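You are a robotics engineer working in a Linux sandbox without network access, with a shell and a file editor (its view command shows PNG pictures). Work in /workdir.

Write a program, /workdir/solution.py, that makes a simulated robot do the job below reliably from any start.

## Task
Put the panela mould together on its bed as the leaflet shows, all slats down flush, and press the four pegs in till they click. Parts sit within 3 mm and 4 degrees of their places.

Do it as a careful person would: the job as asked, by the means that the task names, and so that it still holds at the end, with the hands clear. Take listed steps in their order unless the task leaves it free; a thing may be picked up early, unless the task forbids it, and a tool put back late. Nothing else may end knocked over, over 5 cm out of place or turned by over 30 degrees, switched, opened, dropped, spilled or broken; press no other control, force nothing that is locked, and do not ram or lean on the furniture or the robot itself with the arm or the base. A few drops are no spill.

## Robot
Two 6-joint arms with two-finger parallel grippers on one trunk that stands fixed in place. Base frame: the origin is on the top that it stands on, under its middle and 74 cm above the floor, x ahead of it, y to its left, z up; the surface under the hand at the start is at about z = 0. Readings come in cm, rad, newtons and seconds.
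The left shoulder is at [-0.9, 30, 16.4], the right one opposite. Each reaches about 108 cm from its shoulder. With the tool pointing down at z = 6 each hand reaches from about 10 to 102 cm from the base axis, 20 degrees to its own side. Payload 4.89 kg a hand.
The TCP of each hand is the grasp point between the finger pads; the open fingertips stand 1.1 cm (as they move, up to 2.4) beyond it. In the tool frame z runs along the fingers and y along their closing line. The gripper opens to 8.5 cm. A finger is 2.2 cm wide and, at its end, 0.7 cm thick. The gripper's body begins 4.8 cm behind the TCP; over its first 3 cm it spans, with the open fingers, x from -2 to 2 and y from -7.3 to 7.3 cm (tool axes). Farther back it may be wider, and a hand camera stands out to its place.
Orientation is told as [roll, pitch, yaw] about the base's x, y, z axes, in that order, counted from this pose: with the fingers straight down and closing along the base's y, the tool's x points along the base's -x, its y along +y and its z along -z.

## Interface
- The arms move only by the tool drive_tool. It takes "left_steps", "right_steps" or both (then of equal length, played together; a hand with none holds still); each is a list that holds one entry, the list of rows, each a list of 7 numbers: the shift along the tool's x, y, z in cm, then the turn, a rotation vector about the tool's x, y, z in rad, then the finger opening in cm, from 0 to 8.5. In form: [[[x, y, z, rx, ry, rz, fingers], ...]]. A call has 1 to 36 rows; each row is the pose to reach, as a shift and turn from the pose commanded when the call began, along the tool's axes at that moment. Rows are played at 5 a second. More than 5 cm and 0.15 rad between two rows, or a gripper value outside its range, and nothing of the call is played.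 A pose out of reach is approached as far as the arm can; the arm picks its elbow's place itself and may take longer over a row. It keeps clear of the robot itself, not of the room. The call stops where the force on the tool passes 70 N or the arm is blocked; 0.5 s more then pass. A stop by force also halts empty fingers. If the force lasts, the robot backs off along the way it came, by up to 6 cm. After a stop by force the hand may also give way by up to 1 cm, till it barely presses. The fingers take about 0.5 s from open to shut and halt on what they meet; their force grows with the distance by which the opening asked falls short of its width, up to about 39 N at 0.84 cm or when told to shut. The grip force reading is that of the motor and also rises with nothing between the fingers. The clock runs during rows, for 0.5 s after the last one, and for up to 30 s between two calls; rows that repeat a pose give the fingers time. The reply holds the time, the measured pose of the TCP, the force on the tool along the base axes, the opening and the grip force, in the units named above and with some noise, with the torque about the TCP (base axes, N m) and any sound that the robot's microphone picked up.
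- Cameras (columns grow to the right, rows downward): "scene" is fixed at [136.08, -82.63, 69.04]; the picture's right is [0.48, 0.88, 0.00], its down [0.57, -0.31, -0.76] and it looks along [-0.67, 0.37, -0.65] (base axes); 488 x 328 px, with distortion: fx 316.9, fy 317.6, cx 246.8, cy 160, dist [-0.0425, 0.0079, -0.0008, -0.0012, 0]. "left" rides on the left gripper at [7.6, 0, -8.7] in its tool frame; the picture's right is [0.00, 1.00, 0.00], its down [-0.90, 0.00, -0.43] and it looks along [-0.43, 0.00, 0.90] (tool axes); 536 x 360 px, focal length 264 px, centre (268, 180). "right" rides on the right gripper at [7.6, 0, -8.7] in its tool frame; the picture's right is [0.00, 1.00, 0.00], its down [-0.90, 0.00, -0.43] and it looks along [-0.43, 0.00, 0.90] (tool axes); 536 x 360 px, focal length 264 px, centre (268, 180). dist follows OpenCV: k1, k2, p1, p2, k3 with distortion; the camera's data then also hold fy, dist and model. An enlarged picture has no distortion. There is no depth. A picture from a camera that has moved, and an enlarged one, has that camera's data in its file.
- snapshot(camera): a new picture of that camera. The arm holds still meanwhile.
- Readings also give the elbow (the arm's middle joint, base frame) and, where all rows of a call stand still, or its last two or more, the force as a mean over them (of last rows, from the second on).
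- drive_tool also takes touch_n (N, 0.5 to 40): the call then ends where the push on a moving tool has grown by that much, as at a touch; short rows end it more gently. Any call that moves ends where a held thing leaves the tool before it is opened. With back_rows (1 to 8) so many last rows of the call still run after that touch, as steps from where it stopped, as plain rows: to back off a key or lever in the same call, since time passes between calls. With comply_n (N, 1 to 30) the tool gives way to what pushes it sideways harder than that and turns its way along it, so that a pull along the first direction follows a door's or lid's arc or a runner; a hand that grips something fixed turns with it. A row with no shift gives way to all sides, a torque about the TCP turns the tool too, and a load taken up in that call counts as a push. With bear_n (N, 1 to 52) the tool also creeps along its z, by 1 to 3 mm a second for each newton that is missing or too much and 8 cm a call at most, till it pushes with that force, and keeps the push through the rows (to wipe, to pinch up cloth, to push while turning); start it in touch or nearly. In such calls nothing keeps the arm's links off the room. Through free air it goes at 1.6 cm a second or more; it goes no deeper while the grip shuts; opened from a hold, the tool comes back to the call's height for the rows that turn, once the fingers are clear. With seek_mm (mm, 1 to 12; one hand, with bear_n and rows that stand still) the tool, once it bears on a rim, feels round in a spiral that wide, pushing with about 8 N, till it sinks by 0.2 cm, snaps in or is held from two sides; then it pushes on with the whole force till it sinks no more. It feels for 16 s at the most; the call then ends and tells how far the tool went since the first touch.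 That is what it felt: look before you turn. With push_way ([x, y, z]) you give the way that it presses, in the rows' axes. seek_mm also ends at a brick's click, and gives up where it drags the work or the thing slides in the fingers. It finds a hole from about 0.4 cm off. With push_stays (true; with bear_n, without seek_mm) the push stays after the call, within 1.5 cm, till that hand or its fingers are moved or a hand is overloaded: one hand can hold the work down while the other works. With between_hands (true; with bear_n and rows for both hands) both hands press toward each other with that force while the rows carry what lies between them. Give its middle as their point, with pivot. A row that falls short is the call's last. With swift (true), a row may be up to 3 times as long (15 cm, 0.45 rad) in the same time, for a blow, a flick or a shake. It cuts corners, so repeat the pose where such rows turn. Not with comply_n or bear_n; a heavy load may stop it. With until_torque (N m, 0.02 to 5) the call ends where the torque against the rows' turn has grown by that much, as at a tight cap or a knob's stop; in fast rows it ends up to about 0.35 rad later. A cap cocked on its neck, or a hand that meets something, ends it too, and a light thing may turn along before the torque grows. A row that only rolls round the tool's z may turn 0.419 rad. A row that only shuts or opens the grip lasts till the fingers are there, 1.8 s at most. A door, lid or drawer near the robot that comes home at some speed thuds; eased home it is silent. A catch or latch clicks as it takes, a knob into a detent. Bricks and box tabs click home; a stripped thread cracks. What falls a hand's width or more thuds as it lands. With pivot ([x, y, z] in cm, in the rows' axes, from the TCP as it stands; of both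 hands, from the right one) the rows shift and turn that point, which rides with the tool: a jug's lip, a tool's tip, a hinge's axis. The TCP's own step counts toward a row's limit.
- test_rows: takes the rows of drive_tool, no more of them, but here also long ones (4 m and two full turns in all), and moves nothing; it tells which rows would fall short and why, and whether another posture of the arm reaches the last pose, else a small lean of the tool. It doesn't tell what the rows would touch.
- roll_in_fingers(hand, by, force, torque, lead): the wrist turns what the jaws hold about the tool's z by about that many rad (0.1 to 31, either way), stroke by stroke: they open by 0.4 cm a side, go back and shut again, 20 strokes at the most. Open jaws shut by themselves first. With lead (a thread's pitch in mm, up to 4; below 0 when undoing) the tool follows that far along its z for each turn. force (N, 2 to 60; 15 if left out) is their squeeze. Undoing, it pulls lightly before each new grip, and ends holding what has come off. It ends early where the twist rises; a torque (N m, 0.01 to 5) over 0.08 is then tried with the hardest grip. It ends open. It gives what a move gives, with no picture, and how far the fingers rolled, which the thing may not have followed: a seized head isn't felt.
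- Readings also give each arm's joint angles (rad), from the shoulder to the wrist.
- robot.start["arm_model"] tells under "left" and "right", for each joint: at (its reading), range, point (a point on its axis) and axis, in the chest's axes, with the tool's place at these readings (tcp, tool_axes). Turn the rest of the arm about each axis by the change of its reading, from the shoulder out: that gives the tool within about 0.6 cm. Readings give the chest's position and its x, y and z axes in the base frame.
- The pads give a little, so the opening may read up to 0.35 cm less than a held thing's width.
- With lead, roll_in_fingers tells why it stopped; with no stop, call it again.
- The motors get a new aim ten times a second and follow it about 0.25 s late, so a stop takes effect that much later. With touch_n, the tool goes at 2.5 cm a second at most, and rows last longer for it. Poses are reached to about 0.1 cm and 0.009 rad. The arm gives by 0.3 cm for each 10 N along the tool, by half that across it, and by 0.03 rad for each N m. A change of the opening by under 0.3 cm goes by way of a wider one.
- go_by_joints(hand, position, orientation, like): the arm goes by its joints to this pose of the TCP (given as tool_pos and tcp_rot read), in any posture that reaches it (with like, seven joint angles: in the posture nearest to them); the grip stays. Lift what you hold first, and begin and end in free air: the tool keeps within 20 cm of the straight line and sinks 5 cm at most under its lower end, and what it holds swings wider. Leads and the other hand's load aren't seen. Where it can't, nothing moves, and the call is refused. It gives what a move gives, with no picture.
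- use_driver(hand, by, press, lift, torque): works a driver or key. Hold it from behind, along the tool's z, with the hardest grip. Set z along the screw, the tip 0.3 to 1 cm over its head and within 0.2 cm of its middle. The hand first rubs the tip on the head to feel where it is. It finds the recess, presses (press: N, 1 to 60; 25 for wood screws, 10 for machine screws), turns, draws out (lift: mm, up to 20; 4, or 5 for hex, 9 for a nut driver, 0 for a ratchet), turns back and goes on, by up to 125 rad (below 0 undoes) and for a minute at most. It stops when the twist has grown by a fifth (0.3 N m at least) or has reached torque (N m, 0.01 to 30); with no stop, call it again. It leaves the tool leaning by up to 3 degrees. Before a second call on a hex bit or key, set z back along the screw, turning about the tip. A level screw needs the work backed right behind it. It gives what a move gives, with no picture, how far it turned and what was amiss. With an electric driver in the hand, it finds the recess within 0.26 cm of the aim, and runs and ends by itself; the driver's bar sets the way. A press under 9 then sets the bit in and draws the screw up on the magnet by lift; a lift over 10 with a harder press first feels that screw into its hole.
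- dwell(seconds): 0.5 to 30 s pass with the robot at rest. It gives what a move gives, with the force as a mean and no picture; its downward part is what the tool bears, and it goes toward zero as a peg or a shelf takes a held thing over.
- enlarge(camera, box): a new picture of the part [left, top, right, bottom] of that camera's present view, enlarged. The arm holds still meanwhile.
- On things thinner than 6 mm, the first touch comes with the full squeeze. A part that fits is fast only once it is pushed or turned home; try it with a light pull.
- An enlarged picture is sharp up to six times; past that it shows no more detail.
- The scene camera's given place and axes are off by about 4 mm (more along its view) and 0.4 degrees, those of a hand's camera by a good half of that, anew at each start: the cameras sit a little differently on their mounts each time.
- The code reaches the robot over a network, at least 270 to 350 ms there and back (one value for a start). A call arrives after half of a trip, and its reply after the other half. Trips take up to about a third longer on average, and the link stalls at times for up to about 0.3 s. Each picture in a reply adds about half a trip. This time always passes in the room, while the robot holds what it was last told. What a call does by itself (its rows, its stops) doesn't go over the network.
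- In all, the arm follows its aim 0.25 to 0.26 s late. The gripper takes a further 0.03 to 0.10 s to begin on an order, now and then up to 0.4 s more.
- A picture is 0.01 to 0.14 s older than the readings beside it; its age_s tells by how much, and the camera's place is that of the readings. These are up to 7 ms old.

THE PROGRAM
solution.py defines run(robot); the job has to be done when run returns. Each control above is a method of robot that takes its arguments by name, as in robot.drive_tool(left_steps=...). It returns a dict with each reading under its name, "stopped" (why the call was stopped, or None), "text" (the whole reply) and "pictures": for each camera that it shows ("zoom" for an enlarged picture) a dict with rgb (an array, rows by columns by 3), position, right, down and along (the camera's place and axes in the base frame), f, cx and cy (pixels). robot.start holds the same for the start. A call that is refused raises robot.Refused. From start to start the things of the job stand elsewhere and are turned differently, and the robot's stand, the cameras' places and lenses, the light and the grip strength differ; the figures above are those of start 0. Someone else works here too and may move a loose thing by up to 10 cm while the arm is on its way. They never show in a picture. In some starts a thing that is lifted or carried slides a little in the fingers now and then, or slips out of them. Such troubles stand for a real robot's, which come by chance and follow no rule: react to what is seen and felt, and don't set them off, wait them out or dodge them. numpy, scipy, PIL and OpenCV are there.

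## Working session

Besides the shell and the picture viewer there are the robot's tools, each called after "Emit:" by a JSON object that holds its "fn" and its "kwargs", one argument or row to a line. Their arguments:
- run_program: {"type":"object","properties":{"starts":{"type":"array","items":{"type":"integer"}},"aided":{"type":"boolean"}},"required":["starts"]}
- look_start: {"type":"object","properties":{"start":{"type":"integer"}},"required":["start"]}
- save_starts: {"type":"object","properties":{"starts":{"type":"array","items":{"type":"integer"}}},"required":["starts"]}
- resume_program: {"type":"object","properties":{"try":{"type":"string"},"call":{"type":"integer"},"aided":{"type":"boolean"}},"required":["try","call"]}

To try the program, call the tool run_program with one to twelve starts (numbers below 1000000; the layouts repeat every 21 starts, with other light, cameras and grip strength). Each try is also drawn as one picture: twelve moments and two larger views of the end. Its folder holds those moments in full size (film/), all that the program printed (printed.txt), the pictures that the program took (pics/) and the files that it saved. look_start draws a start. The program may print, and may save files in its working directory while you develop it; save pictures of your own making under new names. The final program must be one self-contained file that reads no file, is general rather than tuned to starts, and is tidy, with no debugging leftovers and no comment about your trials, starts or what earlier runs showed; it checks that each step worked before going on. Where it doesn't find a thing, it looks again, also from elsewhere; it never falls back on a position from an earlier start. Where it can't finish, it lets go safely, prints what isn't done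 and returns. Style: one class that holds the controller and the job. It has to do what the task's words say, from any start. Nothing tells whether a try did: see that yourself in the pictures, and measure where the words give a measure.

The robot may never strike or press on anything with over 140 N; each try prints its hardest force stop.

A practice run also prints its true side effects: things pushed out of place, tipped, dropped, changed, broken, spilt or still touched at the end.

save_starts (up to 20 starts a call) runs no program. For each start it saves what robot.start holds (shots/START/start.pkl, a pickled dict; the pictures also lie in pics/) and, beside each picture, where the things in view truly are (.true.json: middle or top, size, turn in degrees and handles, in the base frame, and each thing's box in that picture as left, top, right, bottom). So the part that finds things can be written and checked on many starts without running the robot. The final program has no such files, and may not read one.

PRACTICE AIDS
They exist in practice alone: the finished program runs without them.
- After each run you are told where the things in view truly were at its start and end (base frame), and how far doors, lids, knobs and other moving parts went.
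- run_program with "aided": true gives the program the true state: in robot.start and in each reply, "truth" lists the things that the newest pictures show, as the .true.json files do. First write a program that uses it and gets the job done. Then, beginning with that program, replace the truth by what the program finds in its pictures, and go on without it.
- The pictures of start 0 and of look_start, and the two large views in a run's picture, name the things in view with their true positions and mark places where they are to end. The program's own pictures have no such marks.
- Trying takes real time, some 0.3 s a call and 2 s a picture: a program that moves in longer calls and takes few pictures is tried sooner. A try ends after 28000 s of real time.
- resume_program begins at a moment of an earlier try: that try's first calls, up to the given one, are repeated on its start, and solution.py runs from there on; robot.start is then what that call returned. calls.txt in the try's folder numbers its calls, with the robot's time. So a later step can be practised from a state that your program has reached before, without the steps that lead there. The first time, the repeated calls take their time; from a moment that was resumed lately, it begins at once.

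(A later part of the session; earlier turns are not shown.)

```bash
cd /workdir && cat src/c_see.py src/d_arm.py
```

```text
# ---------------------------------------------------------------- pictures

GAMMA = 2.2
CHANNELS = np.array([(1 / 3, 1 / 3, 1 / 3), (0.9, -1.3, 0), (0, 1.2, -1.8)])  # edges of brightness and of hue
# Tints (brightness, red over green, green over blue, all as logarithms) counted from the bench's.
TINTS = {
    "pale": [(0.05, -0.02, -0.02), (-0.3, 0.04, 0.06), (-0.75, 0.11, 0.19)],
    "red": [(-0.24, 0.16, -0.22), (-0.48, 0.26, -0.14), (-0.9, 0.34, -0.04), (-1.45, 0.5, 0.09)],
    "grey": [(-0.12, -0.08, -0.19), (-0.4, 0.0, -0.15), (-0.7, 0.0, -0.17), (-0.95, 0.05, -0.15),
             (-0.45, -0.06, -0.26)],
    "white": [(0.16, -0.2, -0.3)],
    "black": [(-0.7, -0.16, -0.31), (-1.15, -0.07, -0.24), (-1.4, 0.03, -0.08), (-1.5, 0.09, 0.08)],
}
TINT_SPREAD = np.array([0.3, 0.05, 0.06], np.float32)
BEARINGS = 8  # directions that edges are sorted into


def new_camera():
    """mount corrects the pose that a camera gives; tints is a sample of what it has seen."""
    return Record(mount=np.eye(4), tints=np.empty((0, 3), np.float32))


def make_view(picture, camera, opening=None):
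    """Prepare a picture for measuring. With opening, the camera's own fingers are masked."""
    rgb, f = picture["rgb"], picture["f"]
    centre = np.array([picture["cx"], picture["cy"]]) - 0.5
    if np.any(picture.get("dist", 0)):
        lens = np.array([[f, 0, centre[0]], [0, picture.get("fy", f), centre[1]], [0, 0, 1]])
        plain = np.array([[f, 0, centre[0]], [0, f, centre[1]], [0, 0, 1]])
        rgb = cv2.undistort(rgb, lens, np.array(picture["dist"], float), None, plain)
    axes = Rotation.from_matrix(np.array([picture["right"], picture["down"], picture["along"]]).T).as_matrix()
    given = pose(picture["position"], axes)
    view = Record(camera=camera, given=given, pose=given @ camera.mount, f=f, centre=centre, rgb=rgb,
                  size=np.array(rgb.shape[1::-1]), clear=np.ones(rgb.shape[:2], np.uint8),
                  blocked=NOTHING, colours=None, edges=None,
                  per_cm=f * max(-axes[2, 2], 0.4) / max(given[2, 3] - 4, 8))
    light = cv2.GaussianBlur((rgb.astype(np.float32) / 128) ** GAMMA * 128, (0, 0), 0.7)
    light = cv2.transform(light, CHANNELS)
    dx, dy = (cv2.Scharr(light, cv2.CV_32F, *order) / 32 for order in ((1, 0), (0, 1)))
    view.slopes = np.dstack([dot(dx, dx), dot(dx, dy), dot(dy, dy), GAMMA * (cv2.blur(light[..., 0], (7, 7)) + 3.5)])
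    if opening is not None:
        for frame, half in zip(*moved(given @ inverse(CAMERA), fingers(opening))):
            corners = project(view, carry(frame, CORNERS * (half + 0.12)))
            cv2.fillConvexPoly(view.clear, cv2.convexHull(np.clip(corners, -9e3, 9e3).astype(np.int32)), 0)
    if len(camera.tints) < 30000:
        camera.tints = np.concatenate([camera.tints, tints_of(rgb)[::8, ::8].reshape(-1, 3)])
    return view


def tints_of(rgb):
    red, green, blue = cv2.split(np.log(cv2.GaussianBlur(rgb.astype(np.float32), (0, 0), 0.8) + 4))
    return np.dstack([(red + green + blue) / 3, red - green, green - blue])


def colour_map(view, colour):
    """How likely each pixel is to be of that colour. The bench is the yellowest thing about."""
    if view.colours is None:
        yellow = view.camera.tints @ (1, 0, 3)
        bench = np.median(view.camera.tints[yellow > np.percentile(yellow, 84)], axis=0)
        tints = (tints_of(view.rgb) - bench) / TINT_SPREAD
        likeness = {name: np.exp(-np.min([cv2.transform((tints - np.float32(tint) / TINT_SPREAD) ** 2, np.ones((1, 3)))
                                          for tint in some], axis=0) / 3) for name, some in TINTS.items()}
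        total = sum(likeness.values()) + 0.01
        view.colours = {name: like / total for name, like in likeness.items()}
    return view.colours[colour]


def edge_clearness(slopes, a, b, faint):
    """From 0 to 1, how plain an edge there is across the direction (a, b); and its slope."""
    xx, xy, yy, level = np.moveaxis(slopes, -1, 0)
    energy = np.maximum(a * a * xx + 2 * a * b * xy + b * b * yy, 0)
    contrast = np.maximum(energy - 3 * (xx + yy - energy), 0) / np.maximum(level, 7) ** 2
    return contrast / (contrast + faint ** 2), np.sqrt(energy)


def edge_maps(view):
    """For each direction, how near each pixel is to an edge that runs that way."""
    if view.edges is None:
        angles = np.arange(BEARINGS, dtype=np.float32) * np.float32(np.pi / BEARINGS)
        maps = [edge_clearness(view.slopes, -np.sin(angle), np.cos(angle), 0.05)[0] for angle in angles]
        reach = max(1, round(0.13 * view.per_cm))
        view.edges = np.array([cv2.GaussianBlur(cv2.dilate(one, np.ones((2 * reach + 1,) * 2)), (0, 0), reach)
                               for one in maps])
    return view.edges


def project(view, points):
    local = (points - view.pose[:3, 3]) @ view.pose[:3, :3]
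    return view.f * local[..., :2] / np.maximum(local[..., 2:], 1e-3) + view.centre


def rays(view, pixels):
    local = np.concatenate([(pixels - view.centre) / view.f, np.ones_like(pixels[..., :1])], axis=-1)
    return local @ view.pose[:3, :3].T


def at_height(view, pixels, heights):
    """Where the pixels' rays are at these heights."""
    ways, eye = rays(view, pixels), view.pose[:3, 3]
    return eye + ways * ((heights - eye[2]) / np.minimum(ways[..., 2], -1e-3))[..., None]


def in_sight(view, pixels):
    """Which pixels the view shows, and their rows and columns."""
    inside = ((pixels > 3) & (pixels < view.size - 4)).all(axis=-1)
    columns, rows = np.moveaxis(np.rint(pixels * inside[..., None]).astype(int), -1, 0)
    return inside & (view.clear[rows, columns] > 0), rows, columns


def facing(kind, outline, eyes):
    """Which samples of an outline are turned toward each of the eyes (in the thing's frame)."""
    first, second = (eyes @ outline[:, i].T - dot(outline[:, 0], outline[:, i]) for i in (2, 3))
    if kind == "peg":
        return (first > 0) != (second > 0)
    return np.maximum(first, second) > 0.05 * norm(eyes)[:, None]


def turned_to(patches, eyes):
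    """Which patches are turned toward each of the eyes; one with no normal always is."""
    return unit(eyes) @ patches[:, 1].T >= 0.25 * norm(patches[:, 1])


def in_view(view, points, others):
    """Which points the view shows, past the robot's hands and the other things."""
    seen = in_sight(view, project(view, points))[0]
    seen[seen] = ~hidden(joined([others, view.blocked]), points[seen], view.pose[:3, 3], 0.02)
    return seen


def seen_edges(view, kind, place, others):
    """The samples of a thing's outline that the view should show: places and directions."""
    eye, outline = carry(inverse(place), view.pose[:3, 3]), SHAPES[kind].outline
    outline = outline[facing(kind, outline, eye[None])[0]]
    outline = outline[norm(np.cross(outline[:, 1], unit(eye - outline[:, 0]))) > 0.3]
    outline = outline[in_view(view, carry(place, outline[:, 0]), others)]
    return outline[~hidden(SHAPES[kind].solid, outline[:, 0], eye, 0.11 if kind == "peg" else 0.16), :2]


def match_edges(view, place, samples, reach):
    """Search up to reach across each sample for the picture's edge. Returns the samples' places,
    the pixels they move per cm, the offsets found in pixels, a weight for each and the reach in pixels."""
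    points = carry(place, samples[:, 0])
    reach = float(np.clip(round(reach * view.f / norm(points - view.pose[:3, 3]).mean()), 1.5, 20))
    pixels = project(view, points)
    along = unit(project(view, points + 0.02 * samples[:, 1] @ place[:3, :3].T) - pixels)
    across = along[:, ::-1] * (1, -1)
    steps = np.arange(-reach - 1, reach + 1.1, 0.5)
    grid = (pixels[:, None] + steps[:, None] * across[:, None]).astype(np.float32)
    slopes = cv2.remap(view.slopes, grid, None, cv2.INTER_CUBIC)
    clearness, slope = edge_clearness(slopes, across[:, :1], across[:, 1:], 0.025)
    clearness = clearness[:, 1:-1] * (slope[:, 1:-1] >= slope[:, :-2]) * (slope[:, 1:-1] > slope[:, 2:])
    best = (clearness * np.exp(-0.7 * (steps[1:-1] / reach) ** 2)).argmax(axis=1)
    row = np.arange(len(best))
    before, top, after = (slope[row, best + k] for k in range(3))
    offset = steps[best + 1] + np.clip(0.25 * (after - before) / np.maximum(2 * top - before - after, 1e-6), -0.3, 0.3)
    local = (points - view.pose[:3, 3]) @ view.pose[:3, :3]
    inward = -dot(across, local[:, :2])[:, None] / local[:, 2:]
    gain = view.f / local[:, 2:] * np.hstack([across, inward]) @ view.pose[:3, :3].T
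    return points, gain, offset, clearness[row, best] / (1 + (offset / (0.45 * reach)) ** 2) ** 2, reach


# ---------------------------------------------------------------- fitting shapes to pictures

FLAT = np.array([3, 3, 1e-3, 1e-4, 1e-4, 0.3])  # how far a fit may move what stands on the bench
FIXED = FLAT * 1e-4
LOOSE = np.array([1.5, 1.5, 1.5, 0.25, 0.25, 0.25])


def nudged(place, change):
    return pose(place[:3, 3] + change[:3], turn(change[3:]) @ place[:3, :3])


def change_between(first, second):
    return np.concatenate([second[:3, 3] - first[:3, 3], turn_of(second @ inverse(first))])


def fit(kind, place, views, others, reaches=(0.8, 0.5, 0.25, 0.1), spread=None):
    """Move a thing's pose till its outline lies on the edges in the views.

    spread (6 numbers, or their covariance) tells how far it is likely to be from where it starts."""
    spread = (FLAT if kind in FIXTURES else LOOSE) if spread is None else spread
    prior = np.diag(spread ** -2.0) if spread.ndim == 1 else np.linalg.inv(spread)
    first = place
    for reach in reaches:
        samples = [(view, seen_edges(view, kind, place, others)) for view in views]
        for _ in range(2):
            normal, pull = prior.copy(), -prior @ change_between(first, place)
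            for view, seen in samples:
                if len(seen) > 3:
                    points, gain, offset, weight, span = match_edges(view, place, seen, reach)
                    rows = np.hstack([gain, np.cross(points - place[:3, 3], gain)])
                    normal += rows.T @ (rows * weight[:, None]) / span ** 2
                    pull += rows.T @ (offset * weight) / span ** 2
            place = nudged(place, np.linalg.solve(normal, pull))
    return place


def lengthwise(kind, samples):
    return np.abs(samples[:, 1, 2 if kind == "peg" else 0]) > 0.9


def agreement(kind, place, views, others):
    """How well the views bear out a thing at this pose, from 0 to 1.
    Its long edges, its other edges and its colour all have to be there."""
    patches = SHAPES[kind].patches
    sums, counts = np.zeros((2, 2 + len(patches)))
    for view in views:
        seen = seen_edges(view, kind, place, others)
        if len(seen) > 3:
            weights, along = match_edges(view, place, seen, 0.35 if kind in PARTS else 0.6)[3], lengthwise(kind, seen)
            values = [weights[along], weights[~along]]
            for colour, some in patches.items():
                points = carry(place, some[turned_to(some, carry(inverse(place), view.pose[:3, 3])[None])[0], 0])
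                _, rows, columns = in_sight(view, project(view, points[in_view(view, points, others)]))
                values.append(colour_map(view, colour)[rows, columns])
            sums, counts = sums + [some.sum() for some in values], counts + [len(some) for some in values]
    return np.sqrt(((sums + 0.5) / (counts + 1)).prod())


def calibrate(camera, things, views, spread):
    """Fit how a camera sits on its mount, along with the poses of things that several views show."""
    count = 6 * len(things)
    prior = np.concatenate([spread] * len(things) + [[0.3] * 3, [0.006] * 3]) ** -2.0
    for reach in (1.2, 1.2, 0.7, 0.7, 0.5, 0.5, 0.3, 0.3, 0.2, 0.2, 0.1, 0.1, 0.1):
        normal, pull = np.diag(prior), np.zeros(count + 6)
        pull[count:] = -prior[count:] * change_between(np.eye(4), camera.mount)
        for (i, thing), view in product(enumerate(things), views):
            seen = seen_edges(view, thing.kind, thing.pose, solid_of(t for t in things if t is not thing))
            if len(seen) > 3:
                points, gain, offset, weight, span = match_edges(view, thing.pose, seen, reach)
                rows = np.zeros((len(seen), count + 6))
                rows[:, 6 * i:6 * i + 6] = np.hstack([gain, np.cross(points - thing.pose[:3, 3], gain)])
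                if view.camera is camera:
                    rows[:, count:count + 3] = -gain @ view.given[:3, :3]
                    rows[:, count + 3:] = -np.cross(points - view.pose[:3, 3], gain) @ view.given[:3, :3]
                normal += rows.T @ (rows * weight[:, None]) / span ** 2
                pull += rows.T @ (offset * weight) / span ** 2
        change = np.linalg.solve(normal, pull)
        for i, thing in enumerate(things):
            thing.pose = nudged(thing.pose, change[6 * i:6 * i + 6])
        camera.mount = nudged(camera.mount, change[count:])
        for view in views:
            view.pose = view.given @ view.camera.mount


def shown(kind, place, view, others):
    """The share of a thing that is in a view."""
    return in_view(view, carry(place, SHAPES[kind].outline[:150, 0]), others).mean()


def best_fit(kind, starts, views, others, spread=None):
    """The best of the fits from several poses; the first is slightly preferred."""
    places = [fit(kind, start, views, others, spread=spread) for start in starts]
    scores = np.array([agreement(kind, place, views, others) for place in places])
    best = np.argmax(scores + 0.02 * (np.arange(len(scores)) == 0))
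    return places[best], scores[best]


def fit_in_fingers(kind, tool, grip, views, others):
    """The pose of a held part, which may have slid and turned between the pads, and its agreement."""
    pads = tool @ pose((0, 0, 1.2))
    expected, far = tool @ inverse(grip), 1.5 if kind == "peg" else 6
    slides = np.array(list(product(spaced(-far, far, 0.3), spaced(-1.5, 1.5, 0.3), spaced(-0.5, 0.5, 0.035))))
    poses = pads @ stacked(slides[:, :1] * X + slides[:, 1:2] * Z, Rotation.from_rotvec(slides[:, 2:] * Y).as_matrix())
    poses = poses @ inverse(pads) @ expected
    scores = rough_agreement(kind, poses, views, NOTHING, 12, 30) / (1 + norm(slides / (4, 2, 0.6)) ** 2)
    starts = [expected]
    for _ in range(4):
        starts.append(poses[scores.argmax()])
        scores[norm((slides - slides[scores.argmax()]) / (0.7, 0.7, 0.08)) < 1] = 0
    axes, lever = pads[:3, :3], expected[:3, 3] - pads[:3, 3]
    effect = np.block([[axes, np.cross(axes.T, lever).T], [np.zeros((3, 3)), axes]])
    across = 0.03 if kind == "peg" else 0.008
    return best_fit(kind, starts, views, others, effect * np.array([0.6, 0.06, 0.5, across, 0.1, across]) ** 2 @ effect.T)


# ---------------------------------------------------------------- finding things

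FAINT, PLAIN, SURE = 0.28, 0.4, 0.5  # the agreement with which a thing counts as likely, seen and beyond doubt


def on_bench(points):
    return (np.abs(norm(points[:, :2] - SHOULDER[:2]) - 68) < 47) & (points[:, 0] > 12)


def straight_edges(view, colour):
    """The ends of the straight edges that have this colour on one side, each once from either end."""
    grey = np.sqrt(view.rgb.mean(axis=2) * 255).astype(np.uint8)
    found = cv2.createLineSegmentDetector().detect(grey)[0]
    ends = np.zeros((0, 2, 2)) if found is None else found.reshape(-1, 2, 2).astype(float)
    seen, rows, columns = in_sight(view, ends.mean(axis=1))
    beside = cv2.dilate(colour_map(view, colour), np.ones((7, 7)))[rows, columns] > 0.5
    ends = ends[seen & beside & (norm(ends[:, 0] - ends[:, 1]) > 15)]
    return np.concatenate([ends, ends[:, ::-1]])


def guess_by_edges(kind, view, anyhow):
    """Poses that put a corner of the thing at the end of a straight edge. With anyhow, a slat
    may also lean or lie on top of others."""
    form = SHAPES[kind]
    ends = straight_edges(view, next(iter(form.patches)))
    if kind in FIXTURES:
        rests = [(np.eye(3), 0.0)]
    else:
        supports = (0, 1, 2.2, 3.2, 4.4, 5.5, 6.7) if anyhow else (0, BOARD_TOP)
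        rolls = [turn(angle * DEG * X) for angle in range(0, 181, 45 if anyhow else 90)]
        slopes = [turn(angle * DEG * Y) for angle in ((-18, -9, 0, 9, 18) if anyhow else (0,))]
        turns = [slope @ roll for slope, roll in product(slopes, rolls)]
        rests = [(axes, support + form.half @ np.abs(axes[2])) for axes, support in product(turns, supports)]
    for (axes, height), corner, end in product(rests, form.corners, (1, -1)):
        near, far = axes @ (corner * (end, 1, 1)), axes @ (end * form.half[0], *corner[1:])
        if kind in PARTS and height + max(near[2], far[2]) > 12:
            continue
        start = at_height(view, ends[:, 0], height + near[2])
        share = norm(at_height(view, ends[:, 1], height + near[2]) - start) / norm(far - near)
        onward = at_height(view, ends[:, 1], height + near[2] + np.minimum(share, 1) * (far - near)[2]) - start
        yaws = np.arctan2(onward[:, 1], onward[:, 0]) - heading(far - near)
        yield stacked(start, Rotation.from_rotvec(yaws[:, None] * Z).as_matrix())[share < 1.2] @ pose(-near, axes)


def guess_by_blobs(views, others):
    """Poses that put a peg's head where the views show a black spot."""
    blacks, heads = [], []
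    for view in views:
        black = cv2.GaussianBlur(colour_map(view, "black") * view.clear, (0, 0), 0.45 * view.per_cm)
        blacks.append(black - 0.7 * cv2.morphologyEx(black, cv2.MORPH_OPEN, np.ones((int(3 * view.per_cm),) * 2)))
    for view, black in zip(views, blacks):
        pixels = np.argwhere((black >= 0.9 * cv2.dilate(black, np.ones((9, 9))))[::4, ::4] & (black[::4, ::4] > 0.4))
        spots = at_height(view, 4.0 * pixels[:, None, ::-1], spaced(1, 10, 0.5)).reshape(-1, 3)
        heads.append(spots[on_bench(spots)])
    heads = np.concatenate(heads)
    heads = heads[np.unique(np.floor(heads / 0.5) @ (1, 1e3, 1e6), return_index=True)[1]]
    heads = heads[distance(others, heads) > 0.6]
    votes = np.zeros(len(heads))
    for view, black in zip(views, blacks):
        _, rows, columns = in_sight(view, project(view, heads))
        votes += in_view(view, heads, others) * (black[rows, columns] - 0.35)
    heads = heads[np.argsort(-votes)][:np.sum(votes > 0)]
    turns = np.array([turn(bearing * Z) @ turn(slant * Y) for slant in np.arange(0, 121, 10) * DEG
                      for bearing in spaced(0, 2 * np.pi, 0.16 / max(np.sin(slant), 0.01))[1:]])
    for _ in range(300):
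        if len(heads):
            fitting = turns[heads[0, 2] - PEG_TIP * turns[:, 2, 2] > -0.4]
            yield stacked(np.tile(heads[0], (len(fitting), 1)), fitting)
            heads = heads[norm(heads - heads[0]) > 0.8]


def rough_agreement(kind, poses, views, others, patches, edges):
    """Like agreement, for many poses at once, from only so many samples of colour and of each sort of edge."""
    form, along = SHAPES[kind], lengthwise(kind, SHAPES[kind].outline)
    edges *= 8 if kind == "peg" else 1  # few of a peg's samples are on its silhouette at a time
    sets = [(colour, some[:patches]) for colour, some in form.patches.items()]
    sets += [(None, form.outline[which][:edges]) for which in (along, ~along) if edges]
    sums, counts = np.zeros((2, len(sets), len(poses)))
    for view in views:
        near = np.flatnonzero((np.abs(project(view, poses[:, :3, 3]) - view.centre) < 0.75 * view.size).all(axis=1))
        near = near[~hidden(others, poses[near, :3, 3], view.pose[:3, 3], 0.3)]
        axes, places = poses[near, :3, :3], poses[near, :3, 3]
        eyes = np.einsum("ni,nij->nj", view.pose[:3, 3] - places, axes)
        for row, (colour, samples) in enumerate(sets):
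            i, j = np.nonzero(turned_to(samples, eyes) if colour else facing(kind, samples, eyes))
            points = places[i] + np.einsum("nij,nj->ni", axes[i], samples[j, 0])
            pixels = project(view, points)
            seen, rows, columns = in_sight(view, pixels)
            if colour:
                values = colour_map(view, colour)[rows, columns]
            else:
                way = project(view, points + 0.1 * np.einsum("nij,nj->ni", axes[i], samples[j, 1])) - pixels
                bearings = np.rint(np.arctan2(way[:, 1], way[:, 0]) * BEARINGS / np.pi).astype(int) % BEARINGS
                values = edge_maps(view)[bearings, rows, columns]
            sums[row] += np.bincount(near[i], values * seen, len(poses))
            counts[row] += np.bincount(near[i], seen, len(poses))
    return ((sums + 0.2) / (counts + 0.2 * patches + 1)).prod(axis=0)


def overlaps(kind, place, solid, by):
    return distance(solid, carry(place, SHAPES[kind].skin[0])).min() < -by


def middle_of(kind, poses):
    return poses[..., :3, 3] + poses[..., :3, :3] @ SHAPES[kind].middle


def best_of(kind, poses, views, others, patches, edges, keep):
    """The poses that agree best, the best first, with no more than some dozens in one spot."""
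    scores = [rough_agreement(kind, batch, views, others, patches, edges)
              for batch in np.array_split(poses, len(poses) // 4000 + 1)]
    poses = poses[np.argsort(-np.concatenate(scores))]
    spots = np.floor(middle_of(kind, poses)[:, :2] / 2) @ (1, 1000)
    order = np.argsort(spots, kind="stable")
    rank = np.empty(len(poses), int)
    rank[order] = np.arange(len(poses)) - np.searchsorted(spots[order], spots[order])
    return poses[rank < max(keep // 40, 25)][:keep]


def likely_poses(kind, views, others, anyhow):
    """Guesses at a thing's pose where nothing else is known to be, the best first."""
    guesses = [np.empty((0, 4, 4))]
    if kind == "peg":
        poses = np.concatenate(guesses + list(guess_by_blobs(views, others)))
        guesses.append(best_of(kind, poses, views, NOTHING, 10, 0, 12000))
    else:
        for view in views:
            poses = np.concatenate(list(guess_by_edges(kind, view, anyhow)))
            poses = best_of(kind, poses[on_bench(poses[:, :3, 3])], [view], NOTHING, 14, 0, len(poses) // 3)
            guesses.append(best_of(kind, poses, [view], NOTHING, 14, 16, len(poses) // 3))
    poses = best_of(kind, np.concatenate(guesses), views, NOTHING, 20, 20, 3000)
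    return best_of(kind, poses[distance(others, middle_of(kind, poses)) > -0.2], views, others, 40, 80, 1000)


def find(kind, count, views, known, anyhow=False):
    """Up to count things of a kind that the views show, besides the known ones."""
    poses, found = likely_poses(kind, views, solid_of(known), anyhow), []
    for _ in range(count + 4):
        if not len(poses) or sum(thing.score > SURE for thing in found) >= count:
            break
        others, middles = solid_of(known + found), middle_of(kind, poses)
        near = norm(middles - middles[0]) < (2.5 if kind == "peg" else 5)
        rivals, fits = poses[near], []
        while len(rivals) and len(fits) < 6:
            place = fit(kind, rivals[0], views, others)
            free = distance(others, middle_of(kind, place)[None])[0] > -0.2 and not overlaps(kind, place, others, 0.35)
            score = free * agreement(kind, place, views, others)
            fits.append(Record(kind=kind, pose=place, score=score, fresh=True, tries=0))
            rivals = rivals[~alike(kind, rivals, rivals[0]) & ~alike(kind, rivals, place)]
        best = max(fits, key=lambda thing: thing.score)
        if best.score > (PLAIN if kind in PARTS else 0.3):
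            found.append(best)
            poses = poses[distance(solid_of([best]), middles) > 1]
        else:
            poses = poses[~near]
    return sorted(found, key=lambda thing: -thing.score)[:count]


def alike(kind, poses, place):
    return (poses[:, :3, 2] @ place[:3, 2] > 0.96) & (norm(middle_of(kind, poses) - middle_of(kind, place)) < 0.8)


# ---------------------------------------------------------------- the arms
# The figures are those of the right arm; the left one is its mirror image.

SHOULDER = np.array([6.0, -42.0, 16.4])
UPPER_ARM, FOREARM, UPPER_ARM_SIDE, WRIST_SIDE, WRIST_DROP, HAND_LENGTH = 42.5, 39.2, 13.8, 13.4, 10.0, 24.2
JOINT_RANGES = np.array([(-2.9, 2.9), (-1.6, 1.9), (0.3, 2.8), (-1.05, 4.65), (0.35, 2.8), (-2.95, 2.95)])
MIRROR = {"right": np.array([1, 1, 1]), "left": np.array([1, -1, 1])}
LINK_RADII = (5.2, 6.3, 4.9, 4.9, 4.9, 4.5)  # from the upper arm to the hand, with some to spare
LINK_SPHERES = (12, 4, 14, 6, 5, 5)  # how many spheres stand for each link


def arm_at(hand, tools):
    """For each pose of the tool: the joint angles, and the two ends of each of the arm's links."""
    x, y, z, place = np.moveaxis(tools[:, :3] * MIRROR[hand][:, None], 2, 0)
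    wrist = place - HAND_LENGTH * z - SHOULDER
    pan = np.arctan2(wrist[:, 1], wrist[:, 0]) - np.arcsin(WRIST_SIDE / np.maximum(norm(wrist[:, :2]), WRIST_SIDE))
    ahead = np.stack([np.cos(pan), np.sin(pan), 0 * pan], axis=1)
    side = np.cross(Z, ahead)
    drop = unit(np.cross(z, side))
    out, up = dot(wrist - WRIST_DROP * drop, ahead), (wrist - WRIST_DROP * drop)[:, 2]
    bend = np.arccos(np.clip((out ** 2 + up ** 2 - UPPER_ARM ** 2 - FOREARM ** 2) / (2 * UPPER_ARM * FOREARM), -1, 1))
    lift = np.arctan2(out, up) - np.arctan2(FOREARM * np.sin(bend), UPPER_ARM + FOREARM * np.cos(bend))
    nod = wrap(lift + bend + np.pi / 2 - np.arctan2(dot(drop, ahead), drop[:, 2]) - 1.8) + 1.8
    roll = np.arctan2(MIRROR[hand][1] * dot(drop, y), -dot(drop, x))
    joints = np.stack([pan, lift, bend, nod, np.arccos(np.clip(dot(z, side), -1, 1)), roll], axis=1)
    elbow = UPPER_ARM * (np.sin(lift)[:, None] * ahead + np.cos(lift)[:, None] * Z)
    knuckle = wrist - WRIST_DROP * drop
    outer = UPPER_ARM_SIDE * side
    links = [(outer + elbow / 3, outer + elbow), (outer + elbow, elbow + 2 * side),
             (elbow, knuckle - WRIST_SIDE * side), (knuckle - (WRIST_SIDE + 1.5) * side, knuckle),
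             (knuckle - 2 * drop, wrist), (wrist - 2 * z, wrist + 10.5 * z)]
    return joints, (np.array(links) + SHOULDER) * MIRROR[hand]


def arm_solid(hand, tool):
    links = arm_at(hand, tool[None])[1][:, :, 0]
    return joined([box((-r, r), (-r, r), (-r, norm(b - a) + r), pose(a, turn_onto(Z, unit(b - a))))
                   for (a, b), r in zip(links, 0.9 * np.array(LINK_RADII))])


def within_range(joints):
    return ((joints > JOINT_RANGES[:, 0]) & (joints < JOINT_RANGES[:, 1])).all(axis=-1)


def stance(hand, tool):
    """A pose as place, lean and yaw, with the yaw counted on as far as the wrist is wound."""
    lean = turn_of(turn_onto(-Z, tool[:3, 2]))
    yaw = heading((turn(-lean) @ tool[:3, :3] @ DOWN)[:, 0])
    joints = arm_at(hand, tool[None])[0][0]
    wound = MIRROR[hand][1] * (joints[0] - joints[5])
    return np.array([*tool[:3, 3], *lean[:2], wound + wrap(yaw - wound)])


def path_through(hand, tools, step=3.5):
    """Poses along straight lines through the given ones, close enough together to be rows."""
    keys = [stance(hand, tool) for tool in tools]
    stances = []
    for a, b in zip(keys, keys[1:]):
        rows = max(norm(b[:3] - a[:3]) / step, (norm(b[3:5] - a[3:5]) + abs(b[5] - a[5])) / 0.135)
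        stances += list(np.linspace(a, b, int(rows) + 2)[1:])
    stances = np.array(stances)
    turns = Rotation.from_rotvec(stances[:, 3:] * (1, 1, 0)) * Rotation.from_rotvec(stances[:, 3:] * Z)
    return stacked(stances[:, :3], turns.as_matrix() @ DOWN)


def looking_at(target, away, bearing, dip):
    """The tool's pose that has its camera look at target from that far away."""
    along = np.array([np.cos(bearing) * np.cos(dip), np.sin(bearing) * np.cos(dip), -np.sin(dip)])
    right = np.array([-np.sin(bearing), np.cos(bearing), 0])
    return pose(target - away * along, np.array([right, np.cross(along, right), along]).T) @ inverse(CAMERA)
```

```bash
cd /workdir && cat src/e_plan.py
```

```text
# ---------------------------------------------------------------- keeping clear

BERTH = 1.8  # the gap kept on the way
LEAST = 0.14  # the narrowest gap that a finger goes into
FURNITURE = joined([box((-50, 200), (-200, 200), (-5, 0)), box((-9, 9), (-9, 9), (0, 99))])  # bench and trunk
UNSEEN = box((-50, 33), (0, 70), (0, 14))  # the bench before the left arm, which the survey leaves out


def worlds(things):
    """What stands on the bench, and the floor that it stands on: the bench's top and the boards."""
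    frames, halves = joined([FURNITURE, solid_of(things)])
    flat = (halves[:, :2].min(axis=1) > 12) & (frames[:, 2, 3] < BOARD_TOP)
    return (frames[~flat], halves[~flat]), (frames[flat], halves[flat])


def bounds(solid):
    extent = np.einsum("nij,nj->ni", np.abs(solid[0][:, :3, :3]), solid[1])
    return solid[0][:, :3, 3] - extent, solid[0][:, :3, 3] + extent


def near_pairs(world, low, high):
    """The pairs of a box of the world and a span (from low to high) whose bounds overlap."""
    lows, highs = bounds(world)
    near = np.flatnonzero(((lows < high.max(axis=0)) & (highs > low.min(axis=0))).all(axis=1))
    meet = np.ones((len(near), len(low)), bool)
    for k in range(3):
        meet &= (lows[near, k, None] < high[:, k]) & (highs[near, k, None] > low[:, k])
    i, j = np.nonzero(meet)
    return near[i], j


def gaps(solid, poses, world, ample):
    """For each pose of the solid, how far it is from the world at least, up to ample; below 0 they overlap."""
    least = np.full(len(poses), ample)
    if not len(poses):
        return least
    frames, halves = (poses[:, None] @ solid[0]).reshape(-1, 4, 4), np.tile(solid[1], (len(poses), 1))
    low, high = bounds((frames, halves))
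    i, j = near_pairs(world, low - ample, high + ample)
    between = np.einsum("ni,nij->nj", frames[j, :3, 3] - world[0][i, :3, 3], world[0][i, :3, :3])
    near = norm(np.maximum(np.abs(between) - world[1][i], 0)) < norm(halves)[j] + ample
    i, j, between = i[near], j[near], between[near]
    axes = frames[j, :3, :3].transpose(0, 2, 1) @ world[0][i, :3, :3]
    own = np.broadcast_to(np.eye(3), axes.shape)
    ways = unit(np.concatenate([own, axes, np.cross(own[:, :, None], axes[:, None]).reshape(-1, 9, 3) + 1e-6], axis=1))
    apart = (np.abs(dot(ways, between[:, None])) - dot(np.abs(ways), world[1][i, None])
             - dot(np.abs(ways @ axes.transpose(0, 2, 1)), halves[j, None]))
    np.minimum.at(least, j // len(solid[1]), apart.max(axis=1))
    return least


def clearance(hand, tools, load, world, ample=1.0):
    """For each pose of the tool, the least gap that the arm and the load (a solid in the tool's
    frame) leave to the world, up to ample. It is far below 0 for a pose out of reach."""
    joints, links = arm_at(hand, tools)
    least, left = np.full(len(tools), -99.0), np.flatnonzero(within_range(joints))
    if len(left):
        least[left] = gaps(load, tools[left], world, ample)
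        for (a, b), radius, count in zip(links[:, :, left], LINK_RADII, LINK_SPHERES):
            centres = np.linspace(a, b, count, axis=1).reshape(-1, 3)
            i, j = near_pairs(world, centres - radius - ample, centres + radius + ample)
            local = np.einsum("ni,nij->nj", centres[j] - world[0][i, :3, 3], world[0][i, :3, :3])
            np.minimum.at(least, left[j // count], norm(np.maximum(np.abs(local) - world[1][i], 0)) - radius)
    return least


@cache
def hand_solid(opening):
    return joined([fingers(min(opening, WIDEST)), BODY])


def route(hand, start, goal, load, world):
    """Rows that take the tool from start to goal with a good berth, or None."""
    ends = np.array([start, goal])
    end_gaps = clearance(hand, ends, load, world, BERTH + 0.2)

    def clear(tools):
        away = norm(tools[:, None, :3, 3] - ends[:, :3, 3])
        needed = np.minimum((end_gaps - 0.1 + 0.22 * away).min(axis=1), BERTH)
        return clearance(hand, tools, load, world, BERTH + 0.2) > np.maximum(needed, min(end_gaps[0], 0) - 0.1)

    if end_gaps[1] < 0:
        return None
    stops = []
    for (here, there), rise, pull in product((ends, ends[::-1]), (0, 4, 9, 16, 26), (0, 9, 22)):
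        place = here[:3, 3] + rise * Z + pull * unit((SHOULDER * MIRROR[hand] - here[:3, 3]) * (1, 1, 0))
        stops += [pose(place, axes) for axes in (here[:3, :3], turn_onto(here[:3, 2], -Z) @ here[:3, :3], there[:3, :3])]
    stops = np.concatenate([ends, np.array(stops)[clear(np.array(stops))]])
    stances = np.array([stance(hand, stop) for stop in stops])
    apart = stances[:, None] - stances
    lengths = norm(apart[..., :3]) + 8 * norm(apart[..., 3:]) + 2
    checked = set()
    while len(checked) < 400:
        total, before = dijkstra(np.where(np.isfinite(lengths), lengths, 0), indices=1, return_predecessors=True)
        if not np.isfinite(total[0]):
            break
        chain = [0]
        while chain[-1] != 1:
            chain.append(before[chain[-1]])
        for a, b in zip(chain, chain[1:]):
            if (a, b) not in checked:
                checked.add((a, b))
                if not clear(path_through(hand, stops[[a, b]], 1.5)).all():
                    lengths[a, b] = lengths[b, a] = np.inf
                    break
        else:
            return path_through(hand, stops[chain])
    return None


def viewpoints(target, points, count, aways, tool, load, world):
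    """Poses of the right hand, the nearest first, whose camera sees the points from different sides."""
    options = np.array(list(product(aways, np.arange(0, 360, 20) * DEG, np.array([42, 54, 66, 78, 89]) * DEG)))
    tools = np.array([looking_at(target, *option) for option in options])
    fine = (clearance("right", tools, load, world, BERTH + 1) > BERTH) & (tools[:, 2, 3] > 13)
    tools, eyes = tools[fine], (tools[fine] @ CAMERA)[:, :3, 3]
    seen = np.array([1 - hidden(world, points, eye, 0.1).mean() for eye in eyes])
    merits, chosen = 3 * seen - 0.04 * options[fine, 0] - 0.3 * options[fine, 2], []
    for _ in range(min(count, len(tools))):
        travel = norm(np.array([stance("right", other) - stance("right", tool) for other in tools])[:, 3:])
        alikeness = (unit(eyes - target) @ unit(eyes[chosen] - target).T).max(axis=1, initial=0.5)
        chosen.append(np.argmax(merits - 0.12 * travel - 2 * (1 - np.arccos(np.minimum(alikeness, 1)))))
        tool = tools[chosen[-1]]
    return tools[chosen]


# ---------------------------------------------------------------- grips
# A grip is the pose of the tool in the frame of the part that it holds.

def pinches(kind, frame, width, face, enough, tips, slants, cost=0.0):
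    """Grips that shut along the frame's y on a face (points, of which enough make a full hold), with the
    fingertips at one of the (x, z) tips and the fingers at one of the slants (degrees) from straight down."""
    tools = np.array([pose((x, 0, z), turn(slant * DEG * Y) @ DOWN) for (x, z), slant in product(tips, slants)])
    on_pad = within((tools, None), face)
    touched = (np.abs(on_pad[..., 0]) < 1.0) & (np.abs(on_pad[..., 2] + 1.6) < 1.5)
    hold = touched.sum(axis=1) / enough
    middles = carry(frame, touched @ face / np.maximum(touched.sum(axis=1), 1)[:, None])
    tools = frame @ tools @ pose((0, 0, -fingertip(width)))
    keep = hold > 0.5
    keep[keep] = gaps(hand_solid(width + 0.7), tools[keep], SHAPES[kind].solid, 0.3) > 0.25
    costs = cost + 3 * np.maximum(1 - hold, 0) + 0.1 * np.abs(middles[:, 0])
    return tools[keep], np.full(keep.sum(), width), costs[keep], middles[keep]


@cache
def grips_of(kind):
    """The grips of a part, with their widths, their costs and the middles of what the pads touch."""
    rolled = [pose(axes=turn(quarter * np.pi / 2 * X)) for quarter in range(4)]
    if kind == "peg":
        head, shaft = spaced(-0.9, 0.8, 0.1)[:, None] * Z, spaced(-5.2, -1.1, 0.1)[:, None] * Z
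        families = [(rolled[0], 2 * HEAD_RADIUS, head, 16, product(spaced(-1.2, 1.2, 0.3), repeat=2), range(-120, 121, 10)),
                    (rolled[0], 2 * SHAFT_RADIUS, shaft, 18, product(spaced(-0.6, 0.6, 0.2), (-2.5, -3.2, -3.9)),
                     [side * slant for side in (1, -1) for slant in range(60, 181, 15)], 1.0)]
        families += [(pose(SHAPES[kind].middle) @ frame, PEG_TIP + HEAD_HALF, np.zeros((1, 3)), 1,
                      product(spaced(-0.7, 0.7, 0.2), (-0.15, -0.3)), [0], 4.0) for frame in rolled[1::2]]
    else:
        families, (x, y, z) = [], SHAPES[kind].half
        for frame, (width, height) in zip(rolled, [(y, z), (z, y)] * 2):
            face = np.array(list(product(spaced(0.1 - x, x - 0.1, 0.25), [0], spaced(0.1 - height, height - 0.1, 0.2))))
            for side in (1, -1):
                face = face[distance(SHAPES[kind].solid, carry(frame, face + side * (width - 0.05) * Y)) < 0]
            depths = (1.5, 1.9, 2.4, 2.9) if height == z else (0.75, 0.95, 1.5)
            tips = list(product(spaced(1 - x, x - 1, 0.52), height - np.array(depths)))
            families.append((frame, 2 * width, face, 85 if height == z else 38, tips, range(-60, 61, 15)))
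            families += [(frame, 2 * width, face, 85 if height == z else 38, [(end * (x - 3), 0)], [90 * end])
                         for end in (1, -1)]
        if kind == "long slat":
            tooth = x - BEAM_AT[1] - (2.2 + PLAY) / 2
            face = np.array(list(product(spaced(0.1 - y, y - 0.1, 0.2), [0], spaced(0.1, z - 0.3, 0.2))))
            families += [(pose((end * (x - tooth / 2), 0, 0), turn(np.pi / 2 * Z)), tooth, face, 22,
                          product(spaced(-0.6, 0.6, 0.2), spaced(0.3, 2.1, 0.3)), range(-150, 151, 10), 3.0)
                         for end in (1, -1)]
    columns = zip(*[pinches(kind, *family) for family in families])
    return Record(**dict(zip(("poses", "widths", "costs", "middles"), map(np.concatenate, columns))))


def spins_of(kind):
    """The turns about its own z that leave a part as it was."""
    return np.array([pose(axes=turn(angle * DEG * Z)) for angle in range(0, 360, 15 if kind == "peg" else 180)])


def raised(tools, rise):
    return pose((0, 0, rise)) @ tools


def drawn_back(tools, by):
    """The poses from which the fingers slide onto a part: above it where they can, else behind it."""
    closing = tools[..., :3, 1]
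    way = np.where(np.abs(tools[..., 2:3, 2]) > 0.3, unit(Z - closing[..., 2:] * closing), -tools[..., :3, 2])
    tools = tools.copy()
    tools[..., :3, 3] += by * way
    return tools


def awkwardness(hand, tools):
    """A cost for leaning the tool and for nearing the ends of the joints' ranges."""
    joints = arm_at(hand, tools)[0]
    slack = np.minimum(joints - JOINT_RANGES[:, 0], JOINT_RANGES[:, 1] - joints).min(axis=1)
    lean = np.arccos(np.clip(-tools[:, 2, 2], -1, 1))
    return np.where(slack > 0, 1.2 * lean ** 2 + 0.3 * lean + 3 * np.maximum(0.3 - slack, 0), np.inf)


def tightness(gap):
    return np.where(gap > LEAST, 0.9 / np.clip(gap, LEAST, 0.9) - 1, np.inf)


def put_costs(hand, tools, width, rises, world):
    """The cost of bringing a part down by these rises to each pose of the tool, and letting go there."""
    costs = awkwardness(hand, tools)
    least = np.ones(len(tools))
    for rise, opening in [(0, width), *product(rises, [width + 1.0])]:
        left = np.flatnonzero(np.isfinite(costs) & (least > LEAST))
        least[left] = np.minimum(least[left], clearance(hand, raised(tools[left], rise), hand_solid(opening), world))
    return costs + tightness(least)


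def seat_costs(kind, slot, world):
    """For each grip of a part, the cost of bringing it into the slot with the right hand."""
    grips, spins = grips_of(kind), spins_of(kind)[::2 if kind == "peg" else 1]
    costs = np.full(len(grips.costs), np.inf)
    fit_for_it = (grips.poses[:, 2, 2] < -0.4) & np.isclose(grips.widths, 2 * SHAPES[kind].half[1])
    if fit_for_it.any():
        tools = (raised(slot.pose, slot.release) @ spins[:, None] @ grips.poses[fit_for_it]).reshape(-1, 4, 4)
        each = put_costs("right", tools, 2 * SHAPES[kind].half[1], (0, 2, slot.hover - slot.release), world)
        costs[fit_for_it] = each.reshape(len(spins), -1).min(axis=0)
    return costs


def best_pick(part, later, world, floor, spurned):
    """The cheapest way for the right hand to take a part, given what each grip costs later on; or None.
    The floor is what lies flat under the part, and spurned are poses of the tool that have failed."""
    grips, spins = grips_of(part.kind), spins_of(part.kind)
    tilts = np.array([0] if part.kind == "peg" else [0, -7, 7, -14, 14, -21, 21, -28, 28]) * DEG
    g, s, t = np.array(list(product(np.flatnonzero(np.isfinite(later)), range(len(spins)), range(len(tilts)))),
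                       int).reshape(-1, 3).T
    askew = stacked(grips.middles[g], np.array([turn(tilt * X) for tilt in tilts])[t]) @ stacked(-grips.middles[g], np.eye(3))
    tools = part.pose @ spins[s] @ askew @ grips.poses[g]
    costs = later[g] + grips.costs[g] + 2 * np.abs(tilts[t]) * grips.widths[g] + awkwardness("right", tools)
    costs[(tools[:, 2, 2] > -0.35) | (np.abs(tilts[t]) * grips.widths[g] > 0.6)] = np.inf
    for tool in spurned:
        costs += 3 * (norm(tools[:, :3, 3] - tool[:3, 3]) < 2) * (np.abs(tools[:, :3, 1] @ tool[:3, 1]) > 0.9)
    order = np.argsort(costs)[:np.isfinite(costs).sum()]
    whole, best = joined([world, solid_of([part])]), Record(cost=np.inf)
    for batch in np.array_split(order, len(order) // 300 + 1):
        for width in np.unique(grips.widths[g[batch[costs[batch] < best.cost - 0.2]]]):
            some = batch[(grips.widths[g[batch]] == width) & (costs[batch] < best.cost - 0.2)]
            shut = clearance("right", tools[some], hand_solid(width), floor)
            some, shut = some[shut > LEAST], shut[shut > LEAST]
            shut = np.minimum(shut + 0.3, clearance("right", tools[some], hand_solid(width), world))
            some, shut = some[shut > LEAST], shut[shut > LEAST]
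            for opening in np.minimum(width + np.array([0.7, 1.2, 2.0, 3.0]), WIDEST):
                least = np.minimum(shut, gaps(hand_solid(opening), tools[some], floor, 1.0) * 3)
                for back in (0, 2, 4.5):
                    left = least > LEAST
                    gap = clearance("right", drawn_back(tools[some[left]], back), hand_solid(opening), whole)
                    least[left] = np.minimum(least[left], gap)
                total = costs[some] + tightness(least) + 0.03 * opening
                if len(some) and total.min() < best.cost:
                    i = some[total.argmin()]
                    best = Record(cost=total.min(), tool=tools[i], grip=grips.poses[g[i]], width=width, opening=opening,
                                  gap=least[total.argmin()], tilt=tilts[t[i]], g=g[i])
    return best if np.isfinite(best.cost) else None


def places_to_rest(hand, held, boards, world):
    """Poses of the tool that lay what it holds on a free patch of a board, the best first."""
    kind = held.part.kind
    if kind == "peg":
        rests = turn(83 * DEG * Y) @ spins_of(kind)[:, :3, :3]
    else:
        rests = np.array([turn(slope * DEG * Y) @ turn(roll * DEG * X)
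                          for slope, roll in product((0, -25, 25, -50, 50), (0, 90, 180, 270))])
    spots = np.concatenate([carry(board.pose, list(product((-7, 0, 7), (-6, 0, 6), [BOARD_TOP]))) for board in boards])
    depths = -(SHAPES[kind].outline[:, 0] @ rests[:, 2].T).min(axis=0)
    rest, spot, yaw, drop = np.array(list(product(range(len(rests)), range(len(spots)), range(0, 360, 30), (1, 6, 15)))).T
    places = stacked(spots[spot] + (depths[rest] + drop / 10)[:, None] * Z,
                     Rotation.from_rotvec(yaw[:, None] * DEG * Z).as_matrix() @ rests[rest])
    tools = places @ held.grip
    costs = awkwardness(hand, tools) + drop / 3 + 0.05 * norm(spots - boards[0].pose[:3, 3])[spot]
    if kind != "peg":
        costs += 2 * (places[:, 2, 2] < 0.99) + 8 * np.abs(places[:, 2, 0])
    best = np.argsort(costs)[:1500]
    best = best[np.isfinite(costs[best])]
    crowding = 4 - gaps(SHAPES[kind].solid, places[best], world[0], 4.0)
    costs = costs[best] + np.where(crowding < 3.5, crowding, np.inf)
    costs += put_costs(hand, tools[best], held.width, (0, 4.5), joined(world))
    return tools[best][np.argsort(costs)[:np.isfinite(costs).sum()]]


def handovers(held, spots, world):
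    """Ways for the left hand to take a slat by its end and hold it upright for the right one, the best first."""
    kind, grips = held.part.kind, grips_of(held.part.kind)
    options = np.array(list(product(range(len(spots)), (16, 18, 21), range(0, 360, 15), (0, 90, 180, 270))))
    upright = stacked(spots[options[:, 0]] + options[:, 1:2] * Z, Rotation.from_rotvec(options[:, 2:3] * DEG * Z).as_matrix())
    offered = upright @ stacked(0 * options[:, :3], Rotation.from_rotvec(options[:, 3:] * DEG * X).as_matrix())
    load = joined([hand_solid(held.width + 1), moved(inverse(held.grip), SHAPES[kind].solid)])
    costs = awkwardness("right", offered @ held.grip) + 0.2 * options[:, 1] + 0.3 * options[:, 0]
    costs[clearance("right", offered @ held.grip, load, world, 2.0) < BERTH] = np.inf
    ways = []
    for i in np.flatnonzero(np.abs(grips.poses[:, 0, 2]) > 0.99):
        grip, width = grips.poses[i], grips.widths[i]
        if gaps(hand_solid(width + 3), grip[None], moved(held.grip, hand_solid(held.width + 2)), 2.0)[0] < BERTH:
            continue
        total = costs + grips.costs[i] + 0.5 * width
        for tools in (offered @ grip, drawn_back(offered @ grip, 6), upright @ grip, drawn_back(upright @ grip, 6)):
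            total += awkwardness("left", tools) / 2
            total[clearance("left", tools, hand_solid(width + 3), joined([world, UNSEEN])) < 0.9] = np.inf
        wound = arm_at("left", offered @ grip)[0][:, 5] - arm_at("left", upright @ grip)[0][:, 5]
        total += 0.5 * np.abs(wound) + awkwardness("right", upright @ pose((0, 0, 8), DOWN)).clip(max=9)
        ways += [Record(cost=total[k], offer=offered[k] @ held.grip, upright=upright[k] @ grip, grip=grip, width=width)
                 for k in np.argsort(total)[:10] if np.isfinite(total[k])]
    return sorted(ways, key=lambda way: way.cost)
```

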